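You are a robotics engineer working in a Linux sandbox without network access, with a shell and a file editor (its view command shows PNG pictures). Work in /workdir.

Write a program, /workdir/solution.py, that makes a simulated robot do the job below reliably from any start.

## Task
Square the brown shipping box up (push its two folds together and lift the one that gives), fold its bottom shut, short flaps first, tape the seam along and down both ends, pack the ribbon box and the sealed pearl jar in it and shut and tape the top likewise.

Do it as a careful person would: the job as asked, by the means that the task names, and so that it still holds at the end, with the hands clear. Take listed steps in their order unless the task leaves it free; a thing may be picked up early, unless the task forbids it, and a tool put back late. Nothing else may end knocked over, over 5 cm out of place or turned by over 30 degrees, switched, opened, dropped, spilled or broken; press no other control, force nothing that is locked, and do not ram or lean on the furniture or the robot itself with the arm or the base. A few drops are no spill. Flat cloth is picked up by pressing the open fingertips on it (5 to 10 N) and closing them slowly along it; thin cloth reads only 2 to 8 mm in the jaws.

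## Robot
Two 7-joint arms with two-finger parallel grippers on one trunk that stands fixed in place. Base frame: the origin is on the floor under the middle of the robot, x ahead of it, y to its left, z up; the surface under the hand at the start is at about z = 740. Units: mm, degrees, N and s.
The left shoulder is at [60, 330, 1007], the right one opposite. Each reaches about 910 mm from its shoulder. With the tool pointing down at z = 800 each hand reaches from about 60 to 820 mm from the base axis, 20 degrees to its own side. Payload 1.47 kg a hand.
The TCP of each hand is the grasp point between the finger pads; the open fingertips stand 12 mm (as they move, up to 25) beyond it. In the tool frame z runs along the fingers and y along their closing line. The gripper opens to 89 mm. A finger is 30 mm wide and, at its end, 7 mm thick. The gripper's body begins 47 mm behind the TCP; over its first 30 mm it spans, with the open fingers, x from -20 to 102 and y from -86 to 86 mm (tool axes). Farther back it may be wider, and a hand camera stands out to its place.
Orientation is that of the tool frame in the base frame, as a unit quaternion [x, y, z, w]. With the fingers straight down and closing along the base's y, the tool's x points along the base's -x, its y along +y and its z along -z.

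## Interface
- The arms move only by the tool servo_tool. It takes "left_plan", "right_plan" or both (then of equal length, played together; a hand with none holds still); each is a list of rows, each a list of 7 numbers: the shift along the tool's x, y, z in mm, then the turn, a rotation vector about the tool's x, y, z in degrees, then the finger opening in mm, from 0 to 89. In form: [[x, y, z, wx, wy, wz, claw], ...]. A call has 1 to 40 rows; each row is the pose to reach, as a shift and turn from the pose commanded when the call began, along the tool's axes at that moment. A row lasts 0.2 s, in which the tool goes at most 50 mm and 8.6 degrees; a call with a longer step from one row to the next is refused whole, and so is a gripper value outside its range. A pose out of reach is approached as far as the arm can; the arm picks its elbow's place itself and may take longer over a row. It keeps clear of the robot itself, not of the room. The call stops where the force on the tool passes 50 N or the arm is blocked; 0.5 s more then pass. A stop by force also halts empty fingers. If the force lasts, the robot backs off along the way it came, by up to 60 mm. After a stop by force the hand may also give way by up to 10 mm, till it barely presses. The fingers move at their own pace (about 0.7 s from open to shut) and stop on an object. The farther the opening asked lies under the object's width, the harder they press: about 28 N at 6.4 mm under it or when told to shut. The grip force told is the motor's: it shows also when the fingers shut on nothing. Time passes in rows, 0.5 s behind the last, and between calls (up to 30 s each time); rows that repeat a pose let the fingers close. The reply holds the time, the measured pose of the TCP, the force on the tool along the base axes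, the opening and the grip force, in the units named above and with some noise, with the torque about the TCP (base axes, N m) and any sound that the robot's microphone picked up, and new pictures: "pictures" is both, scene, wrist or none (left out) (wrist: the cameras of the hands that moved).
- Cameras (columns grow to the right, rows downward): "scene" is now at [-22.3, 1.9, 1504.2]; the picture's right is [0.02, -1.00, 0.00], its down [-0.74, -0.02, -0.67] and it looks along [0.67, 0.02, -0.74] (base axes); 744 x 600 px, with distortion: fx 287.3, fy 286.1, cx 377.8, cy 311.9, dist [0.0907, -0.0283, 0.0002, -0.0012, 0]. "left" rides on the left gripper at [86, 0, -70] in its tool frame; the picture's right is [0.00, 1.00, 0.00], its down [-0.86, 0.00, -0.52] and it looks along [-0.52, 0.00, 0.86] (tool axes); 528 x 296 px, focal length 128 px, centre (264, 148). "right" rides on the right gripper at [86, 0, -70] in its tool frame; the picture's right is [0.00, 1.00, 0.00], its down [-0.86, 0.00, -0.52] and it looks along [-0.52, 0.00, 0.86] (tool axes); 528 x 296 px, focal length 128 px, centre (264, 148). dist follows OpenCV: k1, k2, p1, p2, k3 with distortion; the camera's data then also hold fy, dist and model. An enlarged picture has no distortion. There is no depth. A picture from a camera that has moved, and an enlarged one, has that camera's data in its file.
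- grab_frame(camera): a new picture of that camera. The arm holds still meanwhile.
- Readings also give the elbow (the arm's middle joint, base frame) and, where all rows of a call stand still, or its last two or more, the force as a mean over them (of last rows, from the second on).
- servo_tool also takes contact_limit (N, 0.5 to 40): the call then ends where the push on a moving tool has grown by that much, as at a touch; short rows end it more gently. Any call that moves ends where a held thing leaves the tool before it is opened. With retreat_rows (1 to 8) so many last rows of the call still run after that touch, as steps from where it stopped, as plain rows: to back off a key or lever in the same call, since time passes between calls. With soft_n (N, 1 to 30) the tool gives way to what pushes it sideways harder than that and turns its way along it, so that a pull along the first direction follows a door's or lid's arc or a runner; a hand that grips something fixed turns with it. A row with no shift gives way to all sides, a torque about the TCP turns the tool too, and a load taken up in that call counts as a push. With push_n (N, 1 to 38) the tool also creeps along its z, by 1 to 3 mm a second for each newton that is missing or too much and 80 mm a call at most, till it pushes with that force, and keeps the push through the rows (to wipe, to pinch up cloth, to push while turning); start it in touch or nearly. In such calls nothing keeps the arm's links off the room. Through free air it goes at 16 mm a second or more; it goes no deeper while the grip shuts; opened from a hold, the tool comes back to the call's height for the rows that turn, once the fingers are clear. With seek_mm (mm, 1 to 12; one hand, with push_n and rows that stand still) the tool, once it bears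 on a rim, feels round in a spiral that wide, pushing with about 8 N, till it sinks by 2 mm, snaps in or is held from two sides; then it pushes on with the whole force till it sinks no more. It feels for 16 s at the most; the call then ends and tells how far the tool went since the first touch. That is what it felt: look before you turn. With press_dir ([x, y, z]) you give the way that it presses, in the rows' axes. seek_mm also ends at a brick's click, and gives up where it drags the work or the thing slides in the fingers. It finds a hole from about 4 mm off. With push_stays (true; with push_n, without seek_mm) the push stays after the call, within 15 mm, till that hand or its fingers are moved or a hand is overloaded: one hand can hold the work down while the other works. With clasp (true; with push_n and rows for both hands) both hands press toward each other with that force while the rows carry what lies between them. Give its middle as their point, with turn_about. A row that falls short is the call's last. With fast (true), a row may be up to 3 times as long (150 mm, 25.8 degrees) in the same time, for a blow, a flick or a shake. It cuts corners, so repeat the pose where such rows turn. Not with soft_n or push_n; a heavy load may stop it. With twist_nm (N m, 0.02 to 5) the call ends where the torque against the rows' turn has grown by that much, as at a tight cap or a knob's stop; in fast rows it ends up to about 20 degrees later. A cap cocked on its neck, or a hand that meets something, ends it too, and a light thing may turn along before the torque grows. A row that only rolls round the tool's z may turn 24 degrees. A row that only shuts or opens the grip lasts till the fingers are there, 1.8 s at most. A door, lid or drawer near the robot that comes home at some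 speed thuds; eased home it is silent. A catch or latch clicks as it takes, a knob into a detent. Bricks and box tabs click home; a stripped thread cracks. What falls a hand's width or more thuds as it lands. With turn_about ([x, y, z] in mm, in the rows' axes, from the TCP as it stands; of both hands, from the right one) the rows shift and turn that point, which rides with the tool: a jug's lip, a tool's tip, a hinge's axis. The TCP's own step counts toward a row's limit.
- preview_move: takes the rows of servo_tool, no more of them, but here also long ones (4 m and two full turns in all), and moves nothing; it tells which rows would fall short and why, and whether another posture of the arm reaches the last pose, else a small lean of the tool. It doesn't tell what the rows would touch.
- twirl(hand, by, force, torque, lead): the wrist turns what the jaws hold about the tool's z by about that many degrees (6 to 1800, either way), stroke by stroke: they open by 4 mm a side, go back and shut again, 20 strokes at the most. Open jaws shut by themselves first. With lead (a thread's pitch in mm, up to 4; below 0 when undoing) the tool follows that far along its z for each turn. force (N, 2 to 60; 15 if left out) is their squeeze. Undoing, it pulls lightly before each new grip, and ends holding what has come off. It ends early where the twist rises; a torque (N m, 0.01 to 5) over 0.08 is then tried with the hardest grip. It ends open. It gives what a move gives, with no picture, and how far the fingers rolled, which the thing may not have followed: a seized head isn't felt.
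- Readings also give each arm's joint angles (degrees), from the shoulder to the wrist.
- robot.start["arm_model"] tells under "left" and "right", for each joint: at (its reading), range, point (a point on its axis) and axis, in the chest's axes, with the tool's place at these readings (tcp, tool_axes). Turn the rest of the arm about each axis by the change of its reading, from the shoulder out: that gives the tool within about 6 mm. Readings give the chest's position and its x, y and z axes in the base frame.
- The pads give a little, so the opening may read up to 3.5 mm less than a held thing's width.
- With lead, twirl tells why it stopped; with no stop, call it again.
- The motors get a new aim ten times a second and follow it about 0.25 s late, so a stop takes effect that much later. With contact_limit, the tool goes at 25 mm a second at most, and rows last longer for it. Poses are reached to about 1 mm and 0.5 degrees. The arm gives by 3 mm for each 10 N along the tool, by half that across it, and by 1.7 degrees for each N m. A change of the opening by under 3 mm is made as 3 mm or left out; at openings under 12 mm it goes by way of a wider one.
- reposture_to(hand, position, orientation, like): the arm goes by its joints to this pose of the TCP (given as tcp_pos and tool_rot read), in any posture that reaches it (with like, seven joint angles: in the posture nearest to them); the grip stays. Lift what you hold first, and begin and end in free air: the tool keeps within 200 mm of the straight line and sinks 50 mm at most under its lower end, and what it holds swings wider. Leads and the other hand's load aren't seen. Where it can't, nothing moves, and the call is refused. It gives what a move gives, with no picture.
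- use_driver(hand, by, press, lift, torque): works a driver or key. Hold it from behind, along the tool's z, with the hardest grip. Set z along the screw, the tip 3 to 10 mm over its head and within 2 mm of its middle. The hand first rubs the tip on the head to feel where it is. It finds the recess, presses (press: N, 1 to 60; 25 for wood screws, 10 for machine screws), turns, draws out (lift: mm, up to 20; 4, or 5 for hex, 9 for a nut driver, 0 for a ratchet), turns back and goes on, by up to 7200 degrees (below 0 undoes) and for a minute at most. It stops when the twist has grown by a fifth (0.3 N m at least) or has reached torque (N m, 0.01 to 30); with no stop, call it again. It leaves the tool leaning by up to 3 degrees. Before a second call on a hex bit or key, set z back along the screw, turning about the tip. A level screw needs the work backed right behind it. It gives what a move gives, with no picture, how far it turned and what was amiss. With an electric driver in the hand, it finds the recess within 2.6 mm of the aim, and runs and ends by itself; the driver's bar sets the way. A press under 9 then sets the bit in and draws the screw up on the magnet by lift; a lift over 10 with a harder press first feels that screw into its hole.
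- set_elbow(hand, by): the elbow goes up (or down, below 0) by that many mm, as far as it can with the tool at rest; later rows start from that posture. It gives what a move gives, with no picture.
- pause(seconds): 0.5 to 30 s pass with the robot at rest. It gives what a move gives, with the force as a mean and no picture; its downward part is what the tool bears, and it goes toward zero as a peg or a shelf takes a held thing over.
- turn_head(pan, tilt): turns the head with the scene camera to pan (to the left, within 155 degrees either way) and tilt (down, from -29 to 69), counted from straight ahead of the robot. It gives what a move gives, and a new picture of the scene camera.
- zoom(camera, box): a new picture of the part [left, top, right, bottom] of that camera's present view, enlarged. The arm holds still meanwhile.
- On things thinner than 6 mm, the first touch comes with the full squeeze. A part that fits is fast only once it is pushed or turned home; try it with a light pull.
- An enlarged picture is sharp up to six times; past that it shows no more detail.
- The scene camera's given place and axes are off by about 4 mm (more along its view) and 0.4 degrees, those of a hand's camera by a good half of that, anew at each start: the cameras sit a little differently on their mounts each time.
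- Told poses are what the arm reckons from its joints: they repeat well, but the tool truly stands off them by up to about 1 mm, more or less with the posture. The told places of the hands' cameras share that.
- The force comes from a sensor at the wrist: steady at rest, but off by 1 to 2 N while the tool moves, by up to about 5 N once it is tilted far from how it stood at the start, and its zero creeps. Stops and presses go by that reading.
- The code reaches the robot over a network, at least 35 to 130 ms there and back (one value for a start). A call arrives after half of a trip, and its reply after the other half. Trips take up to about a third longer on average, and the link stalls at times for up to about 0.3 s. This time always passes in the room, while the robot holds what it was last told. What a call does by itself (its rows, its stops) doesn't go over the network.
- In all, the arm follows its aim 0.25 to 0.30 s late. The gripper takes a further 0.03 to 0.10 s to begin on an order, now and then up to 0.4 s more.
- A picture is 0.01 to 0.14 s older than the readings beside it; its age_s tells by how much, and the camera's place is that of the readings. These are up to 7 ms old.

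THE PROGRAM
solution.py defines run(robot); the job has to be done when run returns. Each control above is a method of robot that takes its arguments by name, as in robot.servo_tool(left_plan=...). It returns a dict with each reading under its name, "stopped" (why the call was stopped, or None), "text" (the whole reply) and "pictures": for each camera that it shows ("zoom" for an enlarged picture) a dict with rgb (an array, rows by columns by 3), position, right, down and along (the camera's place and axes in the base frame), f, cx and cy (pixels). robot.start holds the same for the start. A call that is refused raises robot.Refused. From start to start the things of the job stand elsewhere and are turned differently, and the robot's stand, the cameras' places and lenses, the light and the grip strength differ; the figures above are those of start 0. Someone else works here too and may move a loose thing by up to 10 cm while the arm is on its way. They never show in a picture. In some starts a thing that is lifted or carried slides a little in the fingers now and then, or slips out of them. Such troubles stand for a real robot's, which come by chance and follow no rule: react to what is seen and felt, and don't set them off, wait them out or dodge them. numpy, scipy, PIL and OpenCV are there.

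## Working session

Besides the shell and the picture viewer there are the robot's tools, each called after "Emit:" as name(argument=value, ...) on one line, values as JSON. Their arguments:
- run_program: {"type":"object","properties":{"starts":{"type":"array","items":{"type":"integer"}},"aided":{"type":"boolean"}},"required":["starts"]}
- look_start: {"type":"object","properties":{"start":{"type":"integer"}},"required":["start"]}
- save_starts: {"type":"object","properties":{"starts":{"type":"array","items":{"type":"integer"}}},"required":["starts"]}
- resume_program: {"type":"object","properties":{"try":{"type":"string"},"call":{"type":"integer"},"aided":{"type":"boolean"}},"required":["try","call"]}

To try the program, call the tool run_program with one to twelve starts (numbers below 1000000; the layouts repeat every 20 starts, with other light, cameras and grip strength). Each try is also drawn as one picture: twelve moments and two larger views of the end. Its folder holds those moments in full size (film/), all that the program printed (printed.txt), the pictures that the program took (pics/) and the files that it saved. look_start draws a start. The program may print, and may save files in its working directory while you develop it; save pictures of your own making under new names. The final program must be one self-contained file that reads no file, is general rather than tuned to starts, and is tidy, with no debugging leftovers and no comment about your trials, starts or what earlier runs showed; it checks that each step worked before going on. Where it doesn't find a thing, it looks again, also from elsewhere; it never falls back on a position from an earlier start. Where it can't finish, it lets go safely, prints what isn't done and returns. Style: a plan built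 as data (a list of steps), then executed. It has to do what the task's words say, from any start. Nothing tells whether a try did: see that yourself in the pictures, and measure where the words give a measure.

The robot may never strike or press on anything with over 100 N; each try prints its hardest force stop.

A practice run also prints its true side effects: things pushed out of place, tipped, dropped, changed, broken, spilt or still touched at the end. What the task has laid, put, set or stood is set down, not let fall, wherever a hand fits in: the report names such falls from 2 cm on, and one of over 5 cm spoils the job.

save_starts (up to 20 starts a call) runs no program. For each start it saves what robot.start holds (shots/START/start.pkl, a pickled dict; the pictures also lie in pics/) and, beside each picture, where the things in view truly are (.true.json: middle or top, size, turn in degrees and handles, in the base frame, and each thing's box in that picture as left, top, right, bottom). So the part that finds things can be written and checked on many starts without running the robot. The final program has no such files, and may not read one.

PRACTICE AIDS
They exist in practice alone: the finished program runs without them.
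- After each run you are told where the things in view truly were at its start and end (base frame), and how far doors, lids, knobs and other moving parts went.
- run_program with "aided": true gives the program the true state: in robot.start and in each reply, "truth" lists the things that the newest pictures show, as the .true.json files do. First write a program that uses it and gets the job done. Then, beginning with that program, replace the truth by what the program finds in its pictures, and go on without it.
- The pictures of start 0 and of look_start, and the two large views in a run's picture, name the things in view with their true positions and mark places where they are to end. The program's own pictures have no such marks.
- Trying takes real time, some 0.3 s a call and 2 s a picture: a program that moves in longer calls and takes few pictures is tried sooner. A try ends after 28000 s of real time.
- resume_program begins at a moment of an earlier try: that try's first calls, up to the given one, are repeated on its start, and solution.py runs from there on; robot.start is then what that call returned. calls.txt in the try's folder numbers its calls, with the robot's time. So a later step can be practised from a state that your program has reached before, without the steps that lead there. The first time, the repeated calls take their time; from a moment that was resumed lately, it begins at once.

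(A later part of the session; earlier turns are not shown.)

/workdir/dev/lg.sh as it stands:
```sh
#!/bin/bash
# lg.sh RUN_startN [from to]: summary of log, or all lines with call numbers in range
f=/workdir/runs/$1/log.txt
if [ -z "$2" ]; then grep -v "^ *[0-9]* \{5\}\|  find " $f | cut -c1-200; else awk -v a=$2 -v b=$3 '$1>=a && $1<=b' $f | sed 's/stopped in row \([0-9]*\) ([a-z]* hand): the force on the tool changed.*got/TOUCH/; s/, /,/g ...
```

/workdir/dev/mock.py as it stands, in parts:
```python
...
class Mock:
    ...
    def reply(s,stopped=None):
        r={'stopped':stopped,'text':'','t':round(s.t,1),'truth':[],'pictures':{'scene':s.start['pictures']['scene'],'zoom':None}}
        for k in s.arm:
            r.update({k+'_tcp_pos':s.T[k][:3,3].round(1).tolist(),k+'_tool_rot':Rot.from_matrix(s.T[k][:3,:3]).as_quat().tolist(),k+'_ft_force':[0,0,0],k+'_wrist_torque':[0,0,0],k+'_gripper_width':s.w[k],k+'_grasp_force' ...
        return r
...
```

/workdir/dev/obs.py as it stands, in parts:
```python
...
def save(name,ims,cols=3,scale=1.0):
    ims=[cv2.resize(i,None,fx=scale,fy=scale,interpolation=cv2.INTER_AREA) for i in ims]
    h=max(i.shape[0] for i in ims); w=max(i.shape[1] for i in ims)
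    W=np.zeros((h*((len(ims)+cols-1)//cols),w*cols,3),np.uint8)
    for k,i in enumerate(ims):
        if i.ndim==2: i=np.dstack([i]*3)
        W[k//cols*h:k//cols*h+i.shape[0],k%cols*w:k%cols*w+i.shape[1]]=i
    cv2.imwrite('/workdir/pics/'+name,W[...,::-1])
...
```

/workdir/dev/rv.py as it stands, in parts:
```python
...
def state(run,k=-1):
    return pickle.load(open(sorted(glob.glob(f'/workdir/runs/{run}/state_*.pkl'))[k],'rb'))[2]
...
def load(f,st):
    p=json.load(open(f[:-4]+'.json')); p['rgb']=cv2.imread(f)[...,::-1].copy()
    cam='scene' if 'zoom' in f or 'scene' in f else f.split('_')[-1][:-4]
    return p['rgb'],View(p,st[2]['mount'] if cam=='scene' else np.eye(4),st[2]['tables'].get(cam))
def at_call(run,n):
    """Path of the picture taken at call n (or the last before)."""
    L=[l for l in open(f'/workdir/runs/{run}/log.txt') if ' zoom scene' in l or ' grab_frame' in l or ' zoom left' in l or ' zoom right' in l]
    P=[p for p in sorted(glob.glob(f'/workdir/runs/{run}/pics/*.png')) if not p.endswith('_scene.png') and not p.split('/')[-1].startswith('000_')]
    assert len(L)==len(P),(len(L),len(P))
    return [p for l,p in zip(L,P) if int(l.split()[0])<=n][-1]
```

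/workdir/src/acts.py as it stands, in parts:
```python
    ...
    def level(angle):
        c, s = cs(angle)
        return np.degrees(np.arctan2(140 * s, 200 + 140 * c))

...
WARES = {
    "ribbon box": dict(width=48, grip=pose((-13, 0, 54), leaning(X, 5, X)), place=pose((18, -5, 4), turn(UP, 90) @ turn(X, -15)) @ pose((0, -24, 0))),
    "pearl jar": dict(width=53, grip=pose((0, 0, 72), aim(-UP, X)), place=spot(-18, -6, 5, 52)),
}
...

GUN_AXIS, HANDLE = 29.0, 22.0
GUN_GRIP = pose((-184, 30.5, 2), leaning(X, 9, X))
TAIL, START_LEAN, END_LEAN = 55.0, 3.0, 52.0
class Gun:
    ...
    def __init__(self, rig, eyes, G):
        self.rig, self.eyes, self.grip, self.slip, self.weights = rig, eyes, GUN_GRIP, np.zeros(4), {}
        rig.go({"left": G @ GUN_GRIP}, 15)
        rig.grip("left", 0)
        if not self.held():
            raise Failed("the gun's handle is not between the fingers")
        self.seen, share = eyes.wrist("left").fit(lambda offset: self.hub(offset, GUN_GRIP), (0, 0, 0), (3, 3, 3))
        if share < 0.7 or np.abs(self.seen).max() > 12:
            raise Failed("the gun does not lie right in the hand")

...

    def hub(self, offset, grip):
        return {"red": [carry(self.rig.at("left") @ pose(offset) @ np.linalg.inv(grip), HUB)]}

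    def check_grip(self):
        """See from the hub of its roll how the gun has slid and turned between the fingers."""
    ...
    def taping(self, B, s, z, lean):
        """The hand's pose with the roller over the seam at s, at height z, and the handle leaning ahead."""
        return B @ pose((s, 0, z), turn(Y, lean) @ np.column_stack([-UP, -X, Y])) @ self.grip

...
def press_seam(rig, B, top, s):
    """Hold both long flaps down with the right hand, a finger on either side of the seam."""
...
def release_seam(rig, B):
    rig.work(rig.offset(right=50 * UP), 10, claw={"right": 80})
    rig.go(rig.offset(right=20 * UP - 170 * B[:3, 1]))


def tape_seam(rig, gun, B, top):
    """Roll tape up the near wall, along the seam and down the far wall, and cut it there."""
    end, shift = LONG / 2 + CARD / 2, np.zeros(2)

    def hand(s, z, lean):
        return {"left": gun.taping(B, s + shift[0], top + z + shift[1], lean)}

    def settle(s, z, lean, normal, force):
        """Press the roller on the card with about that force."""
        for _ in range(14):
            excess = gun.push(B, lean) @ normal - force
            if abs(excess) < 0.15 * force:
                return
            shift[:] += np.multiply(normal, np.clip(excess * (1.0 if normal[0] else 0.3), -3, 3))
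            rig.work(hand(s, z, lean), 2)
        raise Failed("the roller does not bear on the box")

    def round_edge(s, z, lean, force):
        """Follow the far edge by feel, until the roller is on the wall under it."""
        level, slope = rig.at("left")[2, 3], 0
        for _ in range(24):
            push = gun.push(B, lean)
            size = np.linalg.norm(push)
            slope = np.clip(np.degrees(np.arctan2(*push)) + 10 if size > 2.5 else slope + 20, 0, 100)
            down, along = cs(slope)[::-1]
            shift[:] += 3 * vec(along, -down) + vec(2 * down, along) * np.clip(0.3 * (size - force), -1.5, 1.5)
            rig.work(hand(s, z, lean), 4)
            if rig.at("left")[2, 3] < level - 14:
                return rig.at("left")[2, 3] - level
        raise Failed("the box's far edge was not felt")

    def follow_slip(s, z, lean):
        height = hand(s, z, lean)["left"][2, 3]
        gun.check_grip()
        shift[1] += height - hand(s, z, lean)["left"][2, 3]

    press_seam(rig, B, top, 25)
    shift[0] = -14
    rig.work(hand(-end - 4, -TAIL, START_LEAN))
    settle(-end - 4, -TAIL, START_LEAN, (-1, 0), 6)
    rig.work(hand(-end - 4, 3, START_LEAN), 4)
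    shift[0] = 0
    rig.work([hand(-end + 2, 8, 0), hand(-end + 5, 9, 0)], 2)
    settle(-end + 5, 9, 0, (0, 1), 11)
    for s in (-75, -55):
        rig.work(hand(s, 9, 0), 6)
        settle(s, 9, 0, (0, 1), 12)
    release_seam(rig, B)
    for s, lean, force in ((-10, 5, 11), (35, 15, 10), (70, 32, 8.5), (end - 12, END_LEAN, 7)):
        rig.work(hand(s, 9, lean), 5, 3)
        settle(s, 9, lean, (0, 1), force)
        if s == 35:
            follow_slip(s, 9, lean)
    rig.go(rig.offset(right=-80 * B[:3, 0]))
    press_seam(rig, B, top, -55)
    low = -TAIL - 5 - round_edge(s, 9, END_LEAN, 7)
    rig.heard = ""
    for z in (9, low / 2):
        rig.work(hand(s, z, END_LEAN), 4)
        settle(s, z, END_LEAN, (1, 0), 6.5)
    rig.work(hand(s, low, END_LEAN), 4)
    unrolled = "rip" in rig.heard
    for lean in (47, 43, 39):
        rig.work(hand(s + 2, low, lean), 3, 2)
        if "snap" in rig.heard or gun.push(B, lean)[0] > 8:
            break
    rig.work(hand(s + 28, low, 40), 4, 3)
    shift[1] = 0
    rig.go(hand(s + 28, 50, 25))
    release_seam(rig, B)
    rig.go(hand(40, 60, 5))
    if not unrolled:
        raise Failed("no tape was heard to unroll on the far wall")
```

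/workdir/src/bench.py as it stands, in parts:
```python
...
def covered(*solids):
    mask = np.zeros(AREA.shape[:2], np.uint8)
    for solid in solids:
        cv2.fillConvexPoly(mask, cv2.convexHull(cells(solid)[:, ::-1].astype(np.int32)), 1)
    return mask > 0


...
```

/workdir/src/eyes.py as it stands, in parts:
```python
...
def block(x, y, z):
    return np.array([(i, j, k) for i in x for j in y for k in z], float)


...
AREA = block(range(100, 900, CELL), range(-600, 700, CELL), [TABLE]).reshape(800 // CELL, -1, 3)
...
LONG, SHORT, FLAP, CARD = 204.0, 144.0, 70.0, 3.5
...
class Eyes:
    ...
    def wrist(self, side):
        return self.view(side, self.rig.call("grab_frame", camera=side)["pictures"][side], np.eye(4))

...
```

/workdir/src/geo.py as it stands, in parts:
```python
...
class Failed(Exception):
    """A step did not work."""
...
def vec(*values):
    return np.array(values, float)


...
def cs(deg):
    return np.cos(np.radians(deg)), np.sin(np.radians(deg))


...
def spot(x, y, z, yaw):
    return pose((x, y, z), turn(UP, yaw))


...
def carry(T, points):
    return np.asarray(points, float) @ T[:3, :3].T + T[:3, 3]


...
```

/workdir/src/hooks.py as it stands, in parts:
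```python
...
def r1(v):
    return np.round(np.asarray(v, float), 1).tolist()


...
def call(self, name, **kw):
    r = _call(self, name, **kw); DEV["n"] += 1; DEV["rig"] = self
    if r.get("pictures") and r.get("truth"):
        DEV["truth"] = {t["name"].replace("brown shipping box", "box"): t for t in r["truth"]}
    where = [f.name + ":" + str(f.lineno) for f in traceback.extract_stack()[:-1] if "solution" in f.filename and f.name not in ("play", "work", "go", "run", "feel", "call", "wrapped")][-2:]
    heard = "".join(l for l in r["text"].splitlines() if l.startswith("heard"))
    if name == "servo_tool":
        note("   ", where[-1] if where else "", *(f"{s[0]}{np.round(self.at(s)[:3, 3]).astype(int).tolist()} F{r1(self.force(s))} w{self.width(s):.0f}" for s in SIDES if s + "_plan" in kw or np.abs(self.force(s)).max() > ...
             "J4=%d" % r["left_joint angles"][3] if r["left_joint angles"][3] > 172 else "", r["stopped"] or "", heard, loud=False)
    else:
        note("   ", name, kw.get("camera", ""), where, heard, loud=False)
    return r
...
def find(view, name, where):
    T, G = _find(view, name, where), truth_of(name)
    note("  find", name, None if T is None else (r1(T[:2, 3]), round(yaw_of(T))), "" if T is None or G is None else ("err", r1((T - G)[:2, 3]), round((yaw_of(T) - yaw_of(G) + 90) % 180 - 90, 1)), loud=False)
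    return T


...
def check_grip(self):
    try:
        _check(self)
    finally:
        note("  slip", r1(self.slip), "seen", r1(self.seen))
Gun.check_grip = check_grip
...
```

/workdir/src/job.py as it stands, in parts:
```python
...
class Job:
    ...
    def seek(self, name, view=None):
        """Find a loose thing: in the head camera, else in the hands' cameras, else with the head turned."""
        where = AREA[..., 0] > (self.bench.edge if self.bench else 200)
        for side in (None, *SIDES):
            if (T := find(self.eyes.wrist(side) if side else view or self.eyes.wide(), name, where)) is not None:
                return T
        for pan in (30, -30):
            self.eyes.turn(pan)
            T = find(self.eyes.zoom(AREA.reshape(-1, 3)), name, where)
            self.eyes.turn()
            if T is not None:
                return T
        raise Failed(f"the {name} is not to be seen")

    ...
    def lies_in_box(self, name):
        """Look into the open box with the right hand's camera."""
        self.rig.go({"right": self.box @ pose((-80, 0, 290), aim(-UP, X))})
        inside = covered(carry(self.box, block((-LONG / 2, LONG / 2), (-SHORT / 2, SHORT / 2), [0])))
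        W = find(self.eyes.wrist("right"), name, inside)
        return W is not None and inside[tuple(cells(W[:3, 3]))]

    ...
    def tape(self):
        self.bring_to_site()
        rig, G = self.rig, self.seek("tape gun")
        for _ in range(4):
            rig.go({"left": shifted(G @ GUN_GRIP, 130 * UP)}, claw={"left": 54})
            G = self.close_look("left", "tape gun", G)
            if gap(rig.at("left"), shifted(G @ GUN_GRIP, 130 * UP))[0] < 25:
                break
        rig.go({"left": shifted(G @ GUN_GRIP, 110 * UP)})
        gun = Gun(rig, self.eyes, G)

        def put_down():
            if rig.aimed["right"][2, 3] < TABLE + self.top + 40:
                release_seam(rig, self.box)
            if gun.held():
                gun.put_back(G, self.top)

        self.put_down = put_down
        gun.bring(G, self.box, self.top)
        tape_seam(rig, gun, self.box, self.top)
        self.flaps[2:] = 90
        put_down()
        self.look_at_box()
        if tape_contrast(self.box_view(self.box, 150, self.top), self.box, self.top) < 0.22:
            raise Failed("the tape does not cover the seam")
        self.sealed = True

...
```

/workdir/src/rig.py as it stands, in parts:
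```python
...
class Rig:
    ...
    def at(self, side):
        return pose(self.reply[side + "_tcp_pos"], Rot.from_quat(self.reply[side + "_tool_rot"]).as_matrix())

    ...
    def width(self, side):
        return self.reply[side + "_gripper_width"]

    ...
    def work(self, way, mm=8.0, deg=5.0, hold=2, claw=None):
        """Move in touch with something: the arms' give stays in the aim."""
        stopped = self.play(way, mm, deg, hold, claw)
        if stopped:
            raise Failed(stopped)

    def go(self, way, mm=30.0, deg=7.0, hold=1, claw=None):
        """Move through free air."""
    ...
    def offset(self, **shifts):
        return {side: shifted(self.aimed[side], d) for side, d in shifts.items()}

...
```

View /workdir/pics/a.png

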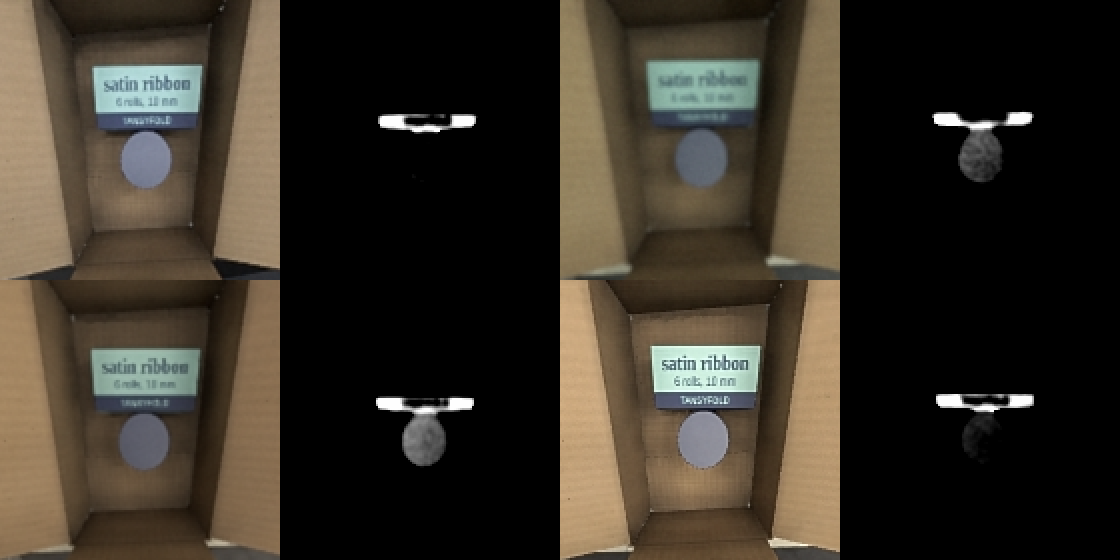

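```bash
cd /workdir; dev/lg.sh 047_start6 100 130 | sed 's/ w22//; s/ w6[0-9]//'; echo; dev/lg.sh 047_start8 108 118 | sed 's/ w22//; s/ w6[0-9]//'; echo; dev/lg.sh 047_start12 148 184 | sed 's/ w22//; s/ w6[0-9]//' | grep -v press_seam; dev/lg.sh 047_start1 262 271 | grep find
```

```text
 100 settle:794 l[302,57,1065] F[0.2,-0.2,-3.7] r[467,65,951] F[-2.3,-2.2,19.1] 
 101 settle:794 l[305,57,1066] F[-1.8,0.3,-3.7] r[467,65,951] F[-2.4,-2.1,18.7] 
 102 settle:794 l[307,56,1065] F[-2.8,0.2,-3.9] r[467,65,951] F[-2.0,-2.0,19.0] 
 103 settle:794 l[309,56,1065] F[-4.2,0.0,-3.3] r[467,65,951] F[-1.9,-1.7,18.9] heard: rip
 104 settle:794 l[310,56,1064] F[-4.5,-0.1,-3.3] r[468,65,951] F[-1.6,-1.3,18.7] 
 105 settle:794 l[312,56,1065] F[-4.8,0.0,-3.9] r[468,65,951] F[-1.2,-1.3,18.8] 
 106 settle:794 l[312,56,1065] F[-5.0,-0.3,-4.1] r[468,65,951] F[-1.1,-1.1,18.8] 
 107 tape_seam:820 l[313,57,1124] F[-4.8,0.1,-2.0] r[468,65,951] F[-1.0,-0.9,18.6] heard: rip,rip
 108 tape_seam:822 l[310,56,1130] F[-5.7,-0.3,-0.7] r[468,65,951] F[-0.7,-1.0,18.5] heard: rip
 109 settle:794 l[310,56,1128] F[-6.5,-0.2,1.2] r[468,65,951] F[-0.4,-0.9,18.3] 
 110 settle:794 l[311,57,1128] F[-7.2,0.0,4.1] w23 r[468,65,951] F[-0.7,-0.8,18.4] 
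 111 settle:794 l[310,56,1128] F[-6.8,0.5,5.8] w23 r[468,64,951] F[-0.4,-0.9,18.4] 
 112 tape_seam:825 l[334,57,1129] F[-7.5,-0.7,7.7] w26 r[468,64,951] F[-0.4,-1.1,18.3] 
 113 tape_seam:825 l[352,58,1129] F[-15.0,2.7,8.1] w29 r[472,62,951] F[1.4,-0.3,18.6] 
 114 release_seam:776 r[467,62,987] F[0.5,-0.2,0.2] w80 heard: snap
 115 release_seam:777 r[472,-108,1007] F[0.5,0.1,0.0] w80 
 116 tape_seam:829 l[418,60,1126] F[0.5,0.0,-3.8] 
 117 settle:794 l[418,60,1122] F[0.7,0.1,-3.8] 
 118 settle:794 l[418,60,1119] F[0.8,0.0,-3.7] 
 119 settle:794 l[418,60,1116] F[0.6,0.1,-3.4] 
 120 settle:794 l[418,60,1113] F[0.5,0.1,-3.6] 
 121 settle:794 l[418,60,1110] F[0.6,0.1,-3.3] 
 122 settle:794 l[418,60,1107] F[0.7,-0.1,-3.7] 
 123 settle:794 l[418,60,1105] F[0.8,0.3,-3.9] 
 124 settle:794 l[418,60,1102] F[0.9,-0.2,-3.7] 
 125 settle:794 l[419,60,1098] F[0.7,0.1,-3.6] 
 126 settle:794 l[418,60,1096] F[0.5,0.1,-3.8] 
 127 settle:794 l[419,60,1092] F[0.4,0.1,-3.8] 
 128 settle:794 l[419,60,1089] F[0.7,0.1,-3.8] 
 129 settle:794 l[418,60,1087] F[0.8,-0.2,-3.8] 
 130 settle:794 l[418,60,1084] F[0.6,0.1,-3.8] 
 130 !! FAILED the roller does not bear on the box [('tape',1214),('tape_seam',830),('settle',795)]

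 108 settle:794 l[312,76,1130] F[-5.8,0.8,2.5] r[469,82,950] F[-1.6,-1.7,18.5] w70 
 109 settle:794 l[312,75,1127] F[-5.8,0.8,-1.0] r[469,82,950] F[-1.7,-1.7,18.7] w70 
 110 settle:794 l[312,75,1127] F[-6.3,0.7,3.2] w23 r[469,82,950] F[-1.5,-1.7,18.5] w70 
 111 settle:794 l[312,75,1127] F[-6.0,1.2,4.6] w23 r[469,82,950] F[-1.5,-1.6,18.4] w70 
 112 tape_seam:825 l[336,75,1127] F[-7.1,0.6,5.3] w27 r[469,82,950] F[-1.3,-1.4,18.2] w70 
 113 tape_seam:825 l[354,76,1127] F[-10.6,1.6,5.7] w30 r[472,81,950] F[1.4,0.1,17.6] w70 
 114 release_seam:776 r[468,80,986] F[-0.2,-0.6,-0.1] w80 heard: snap
 115 release_seam:777 r[474,-90,1006] F[-0.2,-0.2,0.1] w80 
 116 tape_seam:829 l[419,79,1124] F[0.9,0.9,-4.7] 
 117 settle:794 l[419,79,1121] F[0.8,0.9,-4.5] 
 118 settle:794 l[419,79,1118] F[0.9,1.0,-4.7] 

 148 settle:794 l[498,64,1129] F[-1.3,0.8,6.4] 
 149 grab_frame left ['check_grip:701','wrist:463'] 
 149 slip [0.4,0.7,1.5,0.8] seen [-0.3,4.1,-4.9]
 150 tape_seam:829 l[587,67,1114] F[-1.2,0.5,4.7] heard: rip,rip
 151 tape_seam:829 l[664,70,1077] F[-0.9,0.7,0.8] w23 heard: rip,rip
 152 settle:794 l[664,70,1077] F[-0.1,0.8,2.0] w23 
 153 tape_seam:833 r[394,-110,1006] F[-0.1,0.5,0.1] w80 
 162 round_edge:806 l[666,70,1077] F[-0.4,0.8,1.9] w23 r[390,63,952] F[-4.8,-2.0,19.1] 
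 163 round_edge:806 l[669,70,1076] F[-1.0,0.5,2.2] w23 r[390,63,952] F[-4.7,-2.0,18.9] 
 164 round_edge:806 l[672,70,1076] F[-0.3,0.6,2.4] w23 r[390,63,952] F[-4.7,-2.1,18.9] 
 165 round_edge:806 l[675,69,1075] F[-1.0,0.4,2.2] w23 r[390,63,952] F[-4.5,-1.9,18.9] 
 166 round_edge:806 l[680,71,1072] F[2.4,0.3,-2.8] r[390,63,952] F[-4.6,-1.7,18.7] 
 167 round_edge:806 l[680,71,1069] F[3.3,0.4,-3.6] r[390,63,952] F[-4.9,-1.7,19.1] heard: rip
 168 round_edge:806 l[678,71,1065] F[3.4,0.4,-4.2] r[390,63,952] F[-5.0,-1.7,19.0] 
 169 round_edge:806 l[676,71,1063] F[3.7,0.7,-3.9] r[390,63,952] F[-4.9,-1.8,19.1] 
 170 tape_seam:838 l[676,71,1063] F[3.8,0.6,-4.0] r[390,63,952] F[-4.9,-1.8,19.1] 
 171 settle:794 l[674,71,1064] F[4.5,0.3,-4.1] w23 r[390,63,952] F[-4.9,-1.6,19.1] 
 172 settle:794 l[672,71,1063] F[4.7,0.3,-3.9] w23 r[390,63,952] F[-5.0,-1.5,19.1] 
 173 settle:794 l[671,71,1063] F[4.9,0.7,-4.0] w24 r[390,63,952] F[-4.7,-1.6,19.0] 
 174 settle:794 l[670,72,1063] F[4.6,0.6,-4.2] w24 r[390,63,952] F[-4.9,-1.7,19.0] 
 175 settle:794 l[668,71,1063] F[4.8,0.4,-4.0] w24 r[390,63,952] F[-4.9,-1.7,19.0] 
 176 settle:794 l[666,72,1064] F[4.6,0.5,-4.2] w25 r[390,64,952] F[-4.9,-1.7,19.1] heard: rip
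 177 settle:794 l[664,71,1063] F[4.3,0.0,-4.5] w25 r[390,63,952] F[-5.0,-1.6,19.0] 
 178 settle:794 l[662,71,1063] F[4.6,0.3,-4.5] w26 r[390,64,952] F[-4.9,-1.5,19.1] 
 179 settle:794 l[660,71,1063] F[4.9,0.5,-3.8] w26 r[390,64,952] F[-4.8,-1.6,19.1] 
 180 settle:794 l[660,71,1064] F[4.9,0.6,-4.1] w26 r[390,64,952] F[-4.8,-1.7,19.1] 
 181 settle:794 l[658,71,1064] F[5.0,0.7,-3.7] w26 r[390,64,952] F[-4.9,-1.6,19.2] 
 182 settle:794 l[656,71,1064] F[5.3,0.1,-4.0] w27 r[390,64,952] F[-4.7,-1.7,19.0] 
 183 settle:794 l[656,71,1064] F[5.2,0.1,-4.2] w27 r[390,64,952] F[-4.9,-1.6,19.1] 
 184 settle:794 l[655,71,1064] F[5.2,0.3,-3.7] w27 r[390,64,952] F[-4.9,-1.8,19.1] 
 184 !! FAILED the roller does not bear on the box [('tape',1214),('tape_seam',839),('settle',795)]
 266 find pearl jar None 
 269 find pearl jar ([358.9,94.1],5) ('err',[8.9,0.1],(-80.1))
 271 find pearl jar None 
```

```bash
cd /workdir; dev/lg.sh 047_start12 123 146 | sed 's/ w22//; s/ r\[.*w[67][0-9]//' | grep -v "press_seam\|release"; cat > /tmp/a.py <<'EOF'
from rv import *
import re
ims=[]
for run,n in (('047_start11',173),('047_start12',315),('047_start1',177),('047_start12',195)):
    st=state(run); rgb,v=load(at_call(run,n),st)
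    l=[l for l in open(f'/workdir/runs/{run}/log.txt') if '  box 131' in l and int(l.split()[0])<=n][-1]
    x,y,yaw=map(float,re.search(r'\[(\S+), (\S+)\], \((\S+)\)',l).groups()); B=spot(x,y,740,yaw); top=195
    path = np.vstack([block([-LONG / 2 - 2], [0], top - np.arange(16, 41, 6)), block(range(-90, 91, 30), [0], [top])])
    ac=lambda ys: v.level(v.warm, carry(B, path[:, None] + np.outer(ys, Y)))
    print(run,np.round(ac((-10,-6,6,10)).min(1),2),np.round(np.median(ac((-58,-52,-46,46,52,58)),axis=1),2))
    h,w=rgb.shape[:2]; ims.append(rgb[40:h-40,190:w-190])
save('a.png',ims,4,0.7)
run='047_start1'; st=state(run); rgb,v=load(at_call(run,261),st)
p=json.load(open(at_call(run,261)[:-4]+'.json'))
for s,n in ((1,261),(2,260),(3,252),(5,235),(8,320),(11,430)):
    run=f'047_start{s}'; st=state(run); rgb,v=load(at_call(run,n),st); L=np.log(rgb[78:84,264:270].reshape(-1,3).mean(0)+4); print(s,(vec(L[0]-L[1],L[2]-L[1],L.mean())-v.table).round(2))
EOF
dev/py /tmp/a.py
```

```text
 125 tape_seam:818 l[302,60,1064] F[-0.1,0.6,-4.9] 
 126 settle:794 l[305,60,1064] F[-0.6,0.5,-4.6] 
 127 settle:794 l[308,60,1064] F[-2.2,0.6,-5.2] 
 128 settle:794 l[310,59,1064] F[-3.4,0.6,-4.1] 
 129 settle:794 l[313,59,1063] F[-4.7,0.9,-4.1] heard: rip
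 130 settle:794 l[314,59,1064] F[-4.7,1.0,-4.2] 
 131 settle:794 l[315,59,1064] F[-5.0,0.6,-4.0] 
 132 settle:794 l[316,59,1064] F[-5.0,0.5,-4.5] w23 
 133 settle:794 l[317,59,1064] F[-5.3,0.1,-4.5] w23 
 134 tape_seam:820 l[318,60,1123] F[-2.6,0.4,-2.8] heard: rip,rip
 135 tape_seam:822 l[316,59,1127] F[0.0,0.8,-4.3] heard: rip
 136 settle:794 l[316,59,1127] F[-0.8,0.5,2.2] 
 137 settle:794 l[316,59,1127] F[-1.2,0.7,4.1] 
 138 settle:794 l[316,59,1127] F[-1.6,0.6,5.8] 
 139 tape_seam:825 l[340,61,1127] F[-1.4,0.3,5.4] heard: rip
 140 settle:794 l[340,61,1127] F[-1.8,0.2,7.2] 
 141 tape_seam:825 l[360,61,1127] F[-1.8,0.2,8.1] heard: rip
 144 tape_seam:829 l[422,62,1129] F[-1.6,0.3,8.3] heard: rip,rip
 145 settle:794 l[422,62,1129] F[-1.5,0.2,8.2] 
 146 settle:794 l[422,62,1129] F[-0.6,-0.1,5.8] 
047_start11 [0.7  0.68 0.68 0.65 0.6  0.94 0.99 0.99 0.97 0.99 0.99 1.01] [0.37 0.39 0.39 0.39 0.39 0.34 0.35 0.34 0.34 0.36 0.35 0.32]
047_start12 [0.74 0.7  0.68 0.66 0.63 0.97 1.   1.01 1.01 1.01 1.02 1.01] [0.4  0.41 0.42 0.41 0.41 0.35 0.35 0.35 0.35 0.36 0.35 0.33]
047_start1 [0.78 0.78 0.74 0.71 0.67 0.84 0.92 0.97 0.99 1.   1.   1.01] [0.35 0.36 0.37 0.37 0.37 0.33 0.33 0.33 0.33 0.34 0.34 0.32]
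047_start12 [0.31 0.31 0.31 0.29 0.31 0.54 0.43 0.1  0.   0.   0.   0.  ] [0.52 0.55 0.53 0.47 0.4  0.29 0.3  0.16 0.16 0.   0.   0.  ]
1 [-0.06  0.2  -0.35]
2 [-0.07  0.23 -0.48]
3 [-0.07  0.25 -0.52]
5 [-0.06  0.21 -0.3 ]
8 [-0.07  0.23 -0.3 ]
11 [-0.07  0.24 -0.42]
```

View /workdir/pics/a.png

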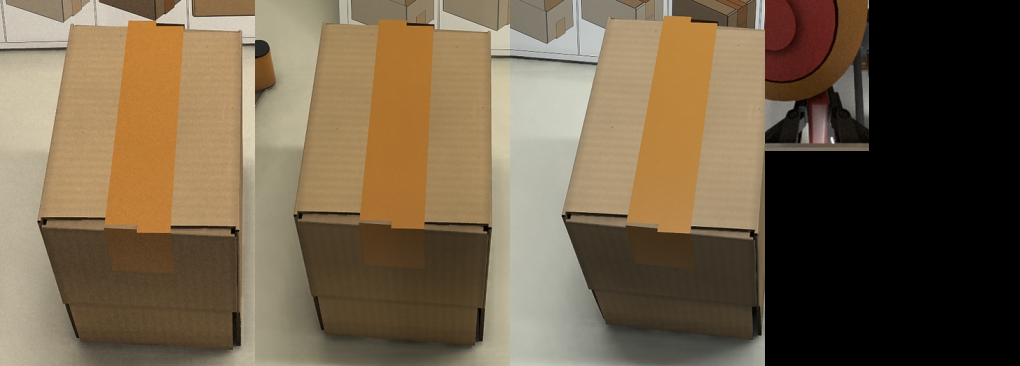

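```bash
cd /workdir; python3 - <<'EOF'
p='src/acts.py'; s=open(p).read()
a=s.index('def tape_seam')
s=s[:a]+'''def tape_seam(rig, gun, B, top):
    """Roll tape up the near wall, along the seam and down the far wall, and cut it there."""
    end, shift = LONG / 2 + CARD / 2, vec(-18, 0)

    def hand(s, z, lean):
        return {"left": gun.taping(B, s + shift[0], top + z + shift[1], lean)}

    def settle(s, z, lean, normal, force):
        """Press the roller on the card with about that force, or with as much as the grip bears."""
        for _ in range(14):
            push = gun.push(B, lean)
            excess = push @ normal - force
            if push[0] < -5 and normal[1]:
                raise Failed("the roller is caught")
            if abs(excess) < 0.15 * force or (-0.4 * force < excess < 0 and gun.pried()):
                return
            shift[:] += np.multiply(normal, np.clip(excess * (1.0 if normal[0] else 0.3), -3, 3))
            rig.work(hand(s, z, lean), 2)
        raise Failed("the roller does not bear on the box")

    def round_edge(s, z, lean, force):
        """Follow the far edge by feel, until the roller is on the wall under it. Gives how far it has sunk."""
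        level, slope = rig.at("left")[2, 3], 0
        for _ in range(24):
            push = gun.push(B, lean)
            size = np.linalg.norm(push)
            slope = np.clip(np.degrees(np.arctan2(*push)) + 10 if size > 2.5 else slope + 20, 0, 100)
            along, down = cs(slope)
            shift[:] += 3 * vec(along, -down) + vec(2 * down, along) * np.clip(0.3 * (size - force), -1.5, 1.5)
            rig.work(hand(s, z, lean), 4)
            if (sunk := level - rig.at("left")[2, 3]) > ROLLER + 2:
                return sunk
        raise Failed("the box's far edge was not felt")

    def follow_slip(s, z, lean):
        height = hand(s, z, lean)["left"][2, 3]
        gun.check_grip()
        shift[1] += height - hand(s, z, lean)["left"][2, 3]

    press_seam(rig, B, top, 25)
    rig.work(hand(-end, -TAIL, START_LEAN))
    settle(-end, -TAIL, START_LEAN, (-1, 0), 6)
    rig.work(hand(-end, ROLLER + 7, START_LEAN), 4)
    shift[:] = 0, 3
    for s in (-end + 7, -75, -55):
        rig.work(hand(s, ROLLER, 0), 5)
        settle(s, ROLLER, 0, (0, 1), 11.5)
    release_seam(rig, B)
    for s, lean, force in ((-10, 5, 11), (35, 15, 10), (70, 32, 8.5), (end - 9, END_LEAN, 7)):
        rig.work(hand(s, ROLLER, lean), 5, 3)
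        settle(s, ROLLER, lean, (0, 1), force)
        if s == 35:
            follow_slip(s, ROLLER, lean)
    rig.go(rig.offset(right=-80 * B[:3, 0]))
    press_seam(rig, B, top, -55)
    low = round_edge(s, ROLLER, END_LEAN, 7) - TAIL - 2
    rig.heard = ""
    for z, lower in ((ROLLER, low / 2), (low / 2, low)):
        settle(s, z, END_LEAN, (1, 0), 6.3)
        rig.work(hand(s, lower, END_LEAN), 4)
    unrolled = "rip" in rig.heard
    for lean in (47, 43, 39):
        rig.work(hand(s + 2, low, lean), 3, 2)
        if "snap" in rig.heard or gun.push(B, lean)[0] > 8 or gun.pried():
            break
    rig.work(hand(s + 28, low, 40), 4, 3)
    shift[1] = 0
    rig.go(hand(s + 28, 50, 25))
    release_seam(rig, B)
    rig.go(hand(40, 60, 5))
    if not unrolled:
        raise Failed("no tape was heard to unroll on the far wall")
'''
s=s.replace('GUN_AXIS, HANDLE = 29.0, 22.0','GUN_AXIS, HANDLE, ROLLER = 29.0, 22.0, 12.0')
s=s.replace('''        self.seen, share = eyes''','''        self.width = rig.width("left")
        self.seen, share = eyes''')
s=s.replace('''    def hub(self, offset, grip):''','''    def pried(self):
        return self.rig.width("left") > self.width + 1.2

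    def hub(self, offset, grip):''')
open(p,'w').write(s)
p='src/job.py'; s=open(p).read()
s=s.replace('self.top) < 0.22','self.top) < 0.08')
s=s.replace('''        W = find(self.eyes.wrist("right"), name, inside)
''','''        view = self.eyes.wrist("right")
        view.colours["navy"] = -np.maximum(view.colours["brown"], 2 * view.colours["green"] - 1)     # the lid glares from above
        W = find(view, name, inside)
''')
s=s.replace('''        where = AREA[..., 0] > (self.bench.edge if self.bench else 200)
''','''        where = (AREA[..., 0] > self.bench.edge) & ~self.bench.fixed if self.bench else AREA[..., 0] > 200
''')
open(p,'w').write(s)
p='src/hooks.py'; s=open(p).read()
s=s.replace('''"seen", r1(self.seen))''','''"seen", r1(self.seen), "grip", self.rig.reply["left_grasp_force"], self.width)''')
s=s.replace('w{self.width(s):.0f}','w{self.width(s):.1f}')
open(p,'w').write(s)
EOF
cat > /tmp/a.py <<'EOF'
from rv import *
for s,n in ((1,261),(2,260),(3,252),(5,235),(8,320),(11,430)):
    run=f'047_start{s}'; st=state(run); B=st[0]['box']
    m=[int(l.split()[0]) for l in open(f'/workdir/runs/{run}/log.txt') if 'lies_in_box' in l and 'grab' in l]
    out=[]
    for k in m[:2]:
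        rgb,view=load(at_call(run,k),st)
        inside = covered(carry(B, block((-LONG / 2, LONG / 2), (-SHORT / 2, SHORT / 2), [0])))
        view.colours["navy"] = -np.maximum(view.colours["brown"], 2 * view.colours["green"] - 1)
        for name in WARES:
            W=find(view,name,inside); out.append(None if W is None else (np.linalg.inv(B)@W)[:2,3].round().tolist())
    print(s,out)
EOF
dev/py /tmp/a.py
```

```text
1 [[42.0, -7.0], None, [42.0, -6.0], [-6.0, -5.0]]
2 [[46.0, -5.0], None, [46.0, -4.0], [-2.0, -2.0]]
3 [[41.0, -5.0], None, [41.0, -5.0], [-7.0, -4.0]]
5 [[44.0, -4.0], None, [43.0, -4.0], [-6.0, -2.0]]
8 [[46.0, -9.0], None, [46.0, -9.0], [-10.0, -7.0]]
11 [[45.0, -5.0], None, [46.0, -3.0], [-2.0, -6.0]]
```

```bash
cd /workdir && cat src/build.sh && src/build.sh dev 'STEPS=99;TRIES=3;VERBOSE=False' && wc -l src/*.py solution.py && python3 -c "import ast;ast.parse(open('solution.py').read())"
```

```text
#!/bin/bash
# build.sh            -> final program
# build.sh dev 'STEPS=3' [state.pkl] -> with dev hooks
cd /workdir/src; cat geo.py rig.py eyes.py acts.py bench.py job.py > /workdir/solution.py
if [ "$1" = dev ]; then cat hooks.py >> /workdir/solution.py; echo "$2" >> /workdir/solution.py
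  if [ -n "$3" ]; then python3 -c "import sys,zlib,base64; print('RESUME =',repr(base64.b64encode(zlib.compress(open(sys.argv[1],'rb').read())).decode()))" /workdir/$3 >> /workdir/solution.py; fi
fi
python3 -m py_compile /workdir/solution.py && echo ok
ok
   377 src/acts.py
   127 src/bench.py
    99 src/devx.py
   281 src/eyes.py
    86 src/geo.py
   136 src/hooks.py
   287 src/job.py
   111 src/rig.py
     8 src/tail.py
     8 src/x1.py
    23 src/x2.py
    25 src/x3.py
  1406 solution.py
  2974 total
```

```bash
cd /workdir && cat src/geo.py src/rig.py
```

```text
from contextlib import suppress

import cv2
import numpy as np
from scipy.optimize import minimize
from scipy.spatial.transform import Rotation as Rot

X, Y, UP = np.eye(3)
SIDES = {"left": 1, "right": -1}


class Failed(Exception):
    """A step did not work."""


# ---------------------------------------------------------------- geometry

def vec(*values):
    return np.array(values, float)


def unit(v):
    return v / np.linalg.norm(v)


def cs(deg):
    return np.cos(np.radians(deg)), np.sin(np.radians(deg))


def turn(axis, deg):
    return Rot.from_rotvec(axis * np.radians(deg)).as_matrix()


def pose(p=(0, 0, 0), R=np.eye(3)):
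    T = np.eye(4)
    T[:3, :3], T[:3, 3] = R, p
    return T


def spot(x, y, z, yaw):
    return pose((x, y, z), turn(UP, yaw))


def yaw_of(T):
    return np.degrees(np.arctan2(T[1, 0], T[0, 0]))


def carry(T, points):
    return np.asarray(points, float) @ T[:3, :3].T + T[:3, 3]


def shifted(T, d):
    return pose(T[:3, 3] + d, T[:3, :3])


def blend(A, B, k):
    w = Rot.from_matrix(A[:3, :3].T @ B[:3, :3]).as_rotvec()
    return pose(A[:3, 3] + k * (B[:3, 3] - A[:3, 3]), A[:3, :3] @ Rot.from_rotvec(k * w).as_matrix())


def gap(A, B):
    """Distance and angle between two poses."""
    return np.linalg.norm(A[:3, 3] - B[:3, 3]), np.degrees(Rot.from_matrix(A[:3, :3].T @ B[:3, :3]).magnitude())


def aim(z, camera):
    """Tool axes with the fingers along z and the camera's side toward `camera`."""
    z = unit(z)
    y = unit(np.cross(z, camera))
    return np.column_stack([np.cross(y, z), y, z])


def leaning(toward, deg, camera):
    """Tool axes with the fingers pointing down and `deg` toward a level direction."""
    c, s = cs(deg)
    return aim(toward * s - UP * c, camera)


def placed(R, local, point):
    """The pose with axes R whose own point `local` lies at `point`."""
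    return pose(point - R @ local, R)


def within(T, poses):
    """Both hands' poses, given in the frame T, in the base frame."""
    return {side: T @ P for side, P in poses.items()}


# ---------------------------------------------------------------- the arms

TIP = vec(15, 6, 24.4)          # corner of the shut fingers, in the tool frame
PARK = {"left": pose((380, 400, 1130), aim(-UP, X)), "right": pose((380, -330, 1130), aim(-UP, X))}
PARK_JOINTS = {"left": [-3, -27, -7, 117, -4, 90, -9], "right": [0, -28, 0, 118, 0, 90, 0]}


class Rig:
    """Moves the two hands through poses given in the base frame."""

    def __init__(self, robot):
        self.robot = robot
        self.reply = robot.start
        self.aimed = {side: self.at(side) for side in SIDES}
        self.claw = {side: 89.0 for side in SIDES}
        self.heard = ""
        self.confirm = lambda: None

    def at(self, side):
        return pose(self.reply[side + "_tcp_pos"], Rot.from_quat(self.reply[side + "_tool_rot"]).as_matrix())

    def force(self, side):
        return vec(*self.reply[side + "_ft_force"])

    def width(self, side):
        return self.reply[side + "_gripper_width"]

    def holds(self, side, width):
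        return abs(self.width(side) - width) < 7 and self.reply[side + "_grasp_force"] > 4

    def call(self, name, **arguments):
        try:
            reply = getattr(self.robot, name)(**arguments)
        except self.robot.Refused as refusal:
            raise Failed(f"{name} was refused: {refusal}") from refusal
        if "left_tcp_pos" in reply:
            self.reply = reply
        self.heard += "".join(line for line in reply["text"].splitlines() if line.startswith("heard"))
        return reply

    def play(self, way, mm, deg, hold, claw=None, **options):
        """Play a way (a list of {side: pose}) in even rows. Gives why it stopped, or None."""
        way = [way] if isinstance(way, dict) else way
        self.claw.update(claw or {})
        last = {side: self.aimed[side] for side in SIDES if side in (claw or {}) or any(side in w for w in way)}
        rows = []
        for poses in way:
            ahead = {**last, **poses}
            count = max(1, *(int(np.ceil(max(np.divide(gap(last[s], ahead[s]), (mm, deg))))) for s in last))
            rows += [{s: blend(last[s], ahead[s], (k + 1) / count) for s in last} for k in range(count)]
            last = ahead
        rows += [last] * hold
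        for first in range(0, len(rows), 40):
            part, plans = rows[first:first + 40], {}
            for side in last:
                steps = [np.linalg.inv(self.aimed[side]) @ row[side] for row in part]
                plans[side + "_plan"] = [[*S[:3, 3].tolist(), *Rot.from_matrix(S[:3, :3]).as_rotvec(degrees=True).tolist(),
                                          float(self.claw[side])] for S in steps]
            stopped = self.call("servo_tool", **plans, **options)["stopped"]
            self.aimed.update({side: self.at(side) for side in SIDES} if stopped else part[-1])
            if stopped:
                return stopped
        return None

    def work(self, way, mm=8.0, deg=5.0, hold=2, claw=None):
        """Move in touch with something: the arms' give stays in the aim."""
        stopped = self.play(way, mm, deg, hold, claw)
        if stopped:
            raise Failed(stopped)

    def go(self, way, mm=30.0, deg=7.0, hold=1, claw=None):
        """Move through free air."""
        self.work(way, mm, deg, hold, claw)
        for side in {side for poses in ([way] if isinstance(way, dict) else way) for side in poses}:
            if np.any(np.greater(gap(self.aimed[side], self.at(side)), (20, 6))):
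                self.aimed[side] = self.at(side)
                raise Failed(f"the {side} hand fell short of its place")
            self.aimed[side] = self.at(side)

    def approach(self, way):
        """Bring shut fingers near the box, and make sure that it is still where it was seen."""
        self.go(way, claw=dict.fromkeys(SIDES, 0))
        self.confirm()

    def feel(self, way, force=2.0, mm=2.0):
        """Move slowly until something is touched; tells whether it was."""
        return bool(self.play(way, mm, 2.0, 0, contact_limit=force))

    def grip(self, side, opening):
        self.work({}, hold=3, claw={side: opening})

    def offset(self, **shifts):
        return {side: shifted(self.aimed[side], d) for side, d in shifts.items()}

    def park(self):
        """Raise the hands, take them out of the camera's view and give the arms their usual posture."""
        if max(gap(self.at(side), PARK[side])[0] for side in SIDES) > 20:
            self.work({side: shifted(T, UP * max(0, 1050 - T[2, 3])) for side, T in self.aimed.items()}, 30, 7, 0)
            self.aimed = {side: self.at(side) for side in SIDES}
            self.work(PARK, 30, 7, 1)
        for side in SIDES:
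            if np.abs(vec(*self.reply[side + "_joint angles"]) - PARK_JOINTS[side]).max() > 20:
                self.reposture(side)
            self.aimed[side] = self.at(side)

    def reposture(self, side):
        self.call("reposture_to", hand=side, position=PARK[side][:3, 3].tolist(),
                  orientation=Rot.from_matrix(PARK[side][:3, :3]).as_quat().tolist(), like=PARK_JOINTS[side])
        self.aimed[side] = self.at(side)
```

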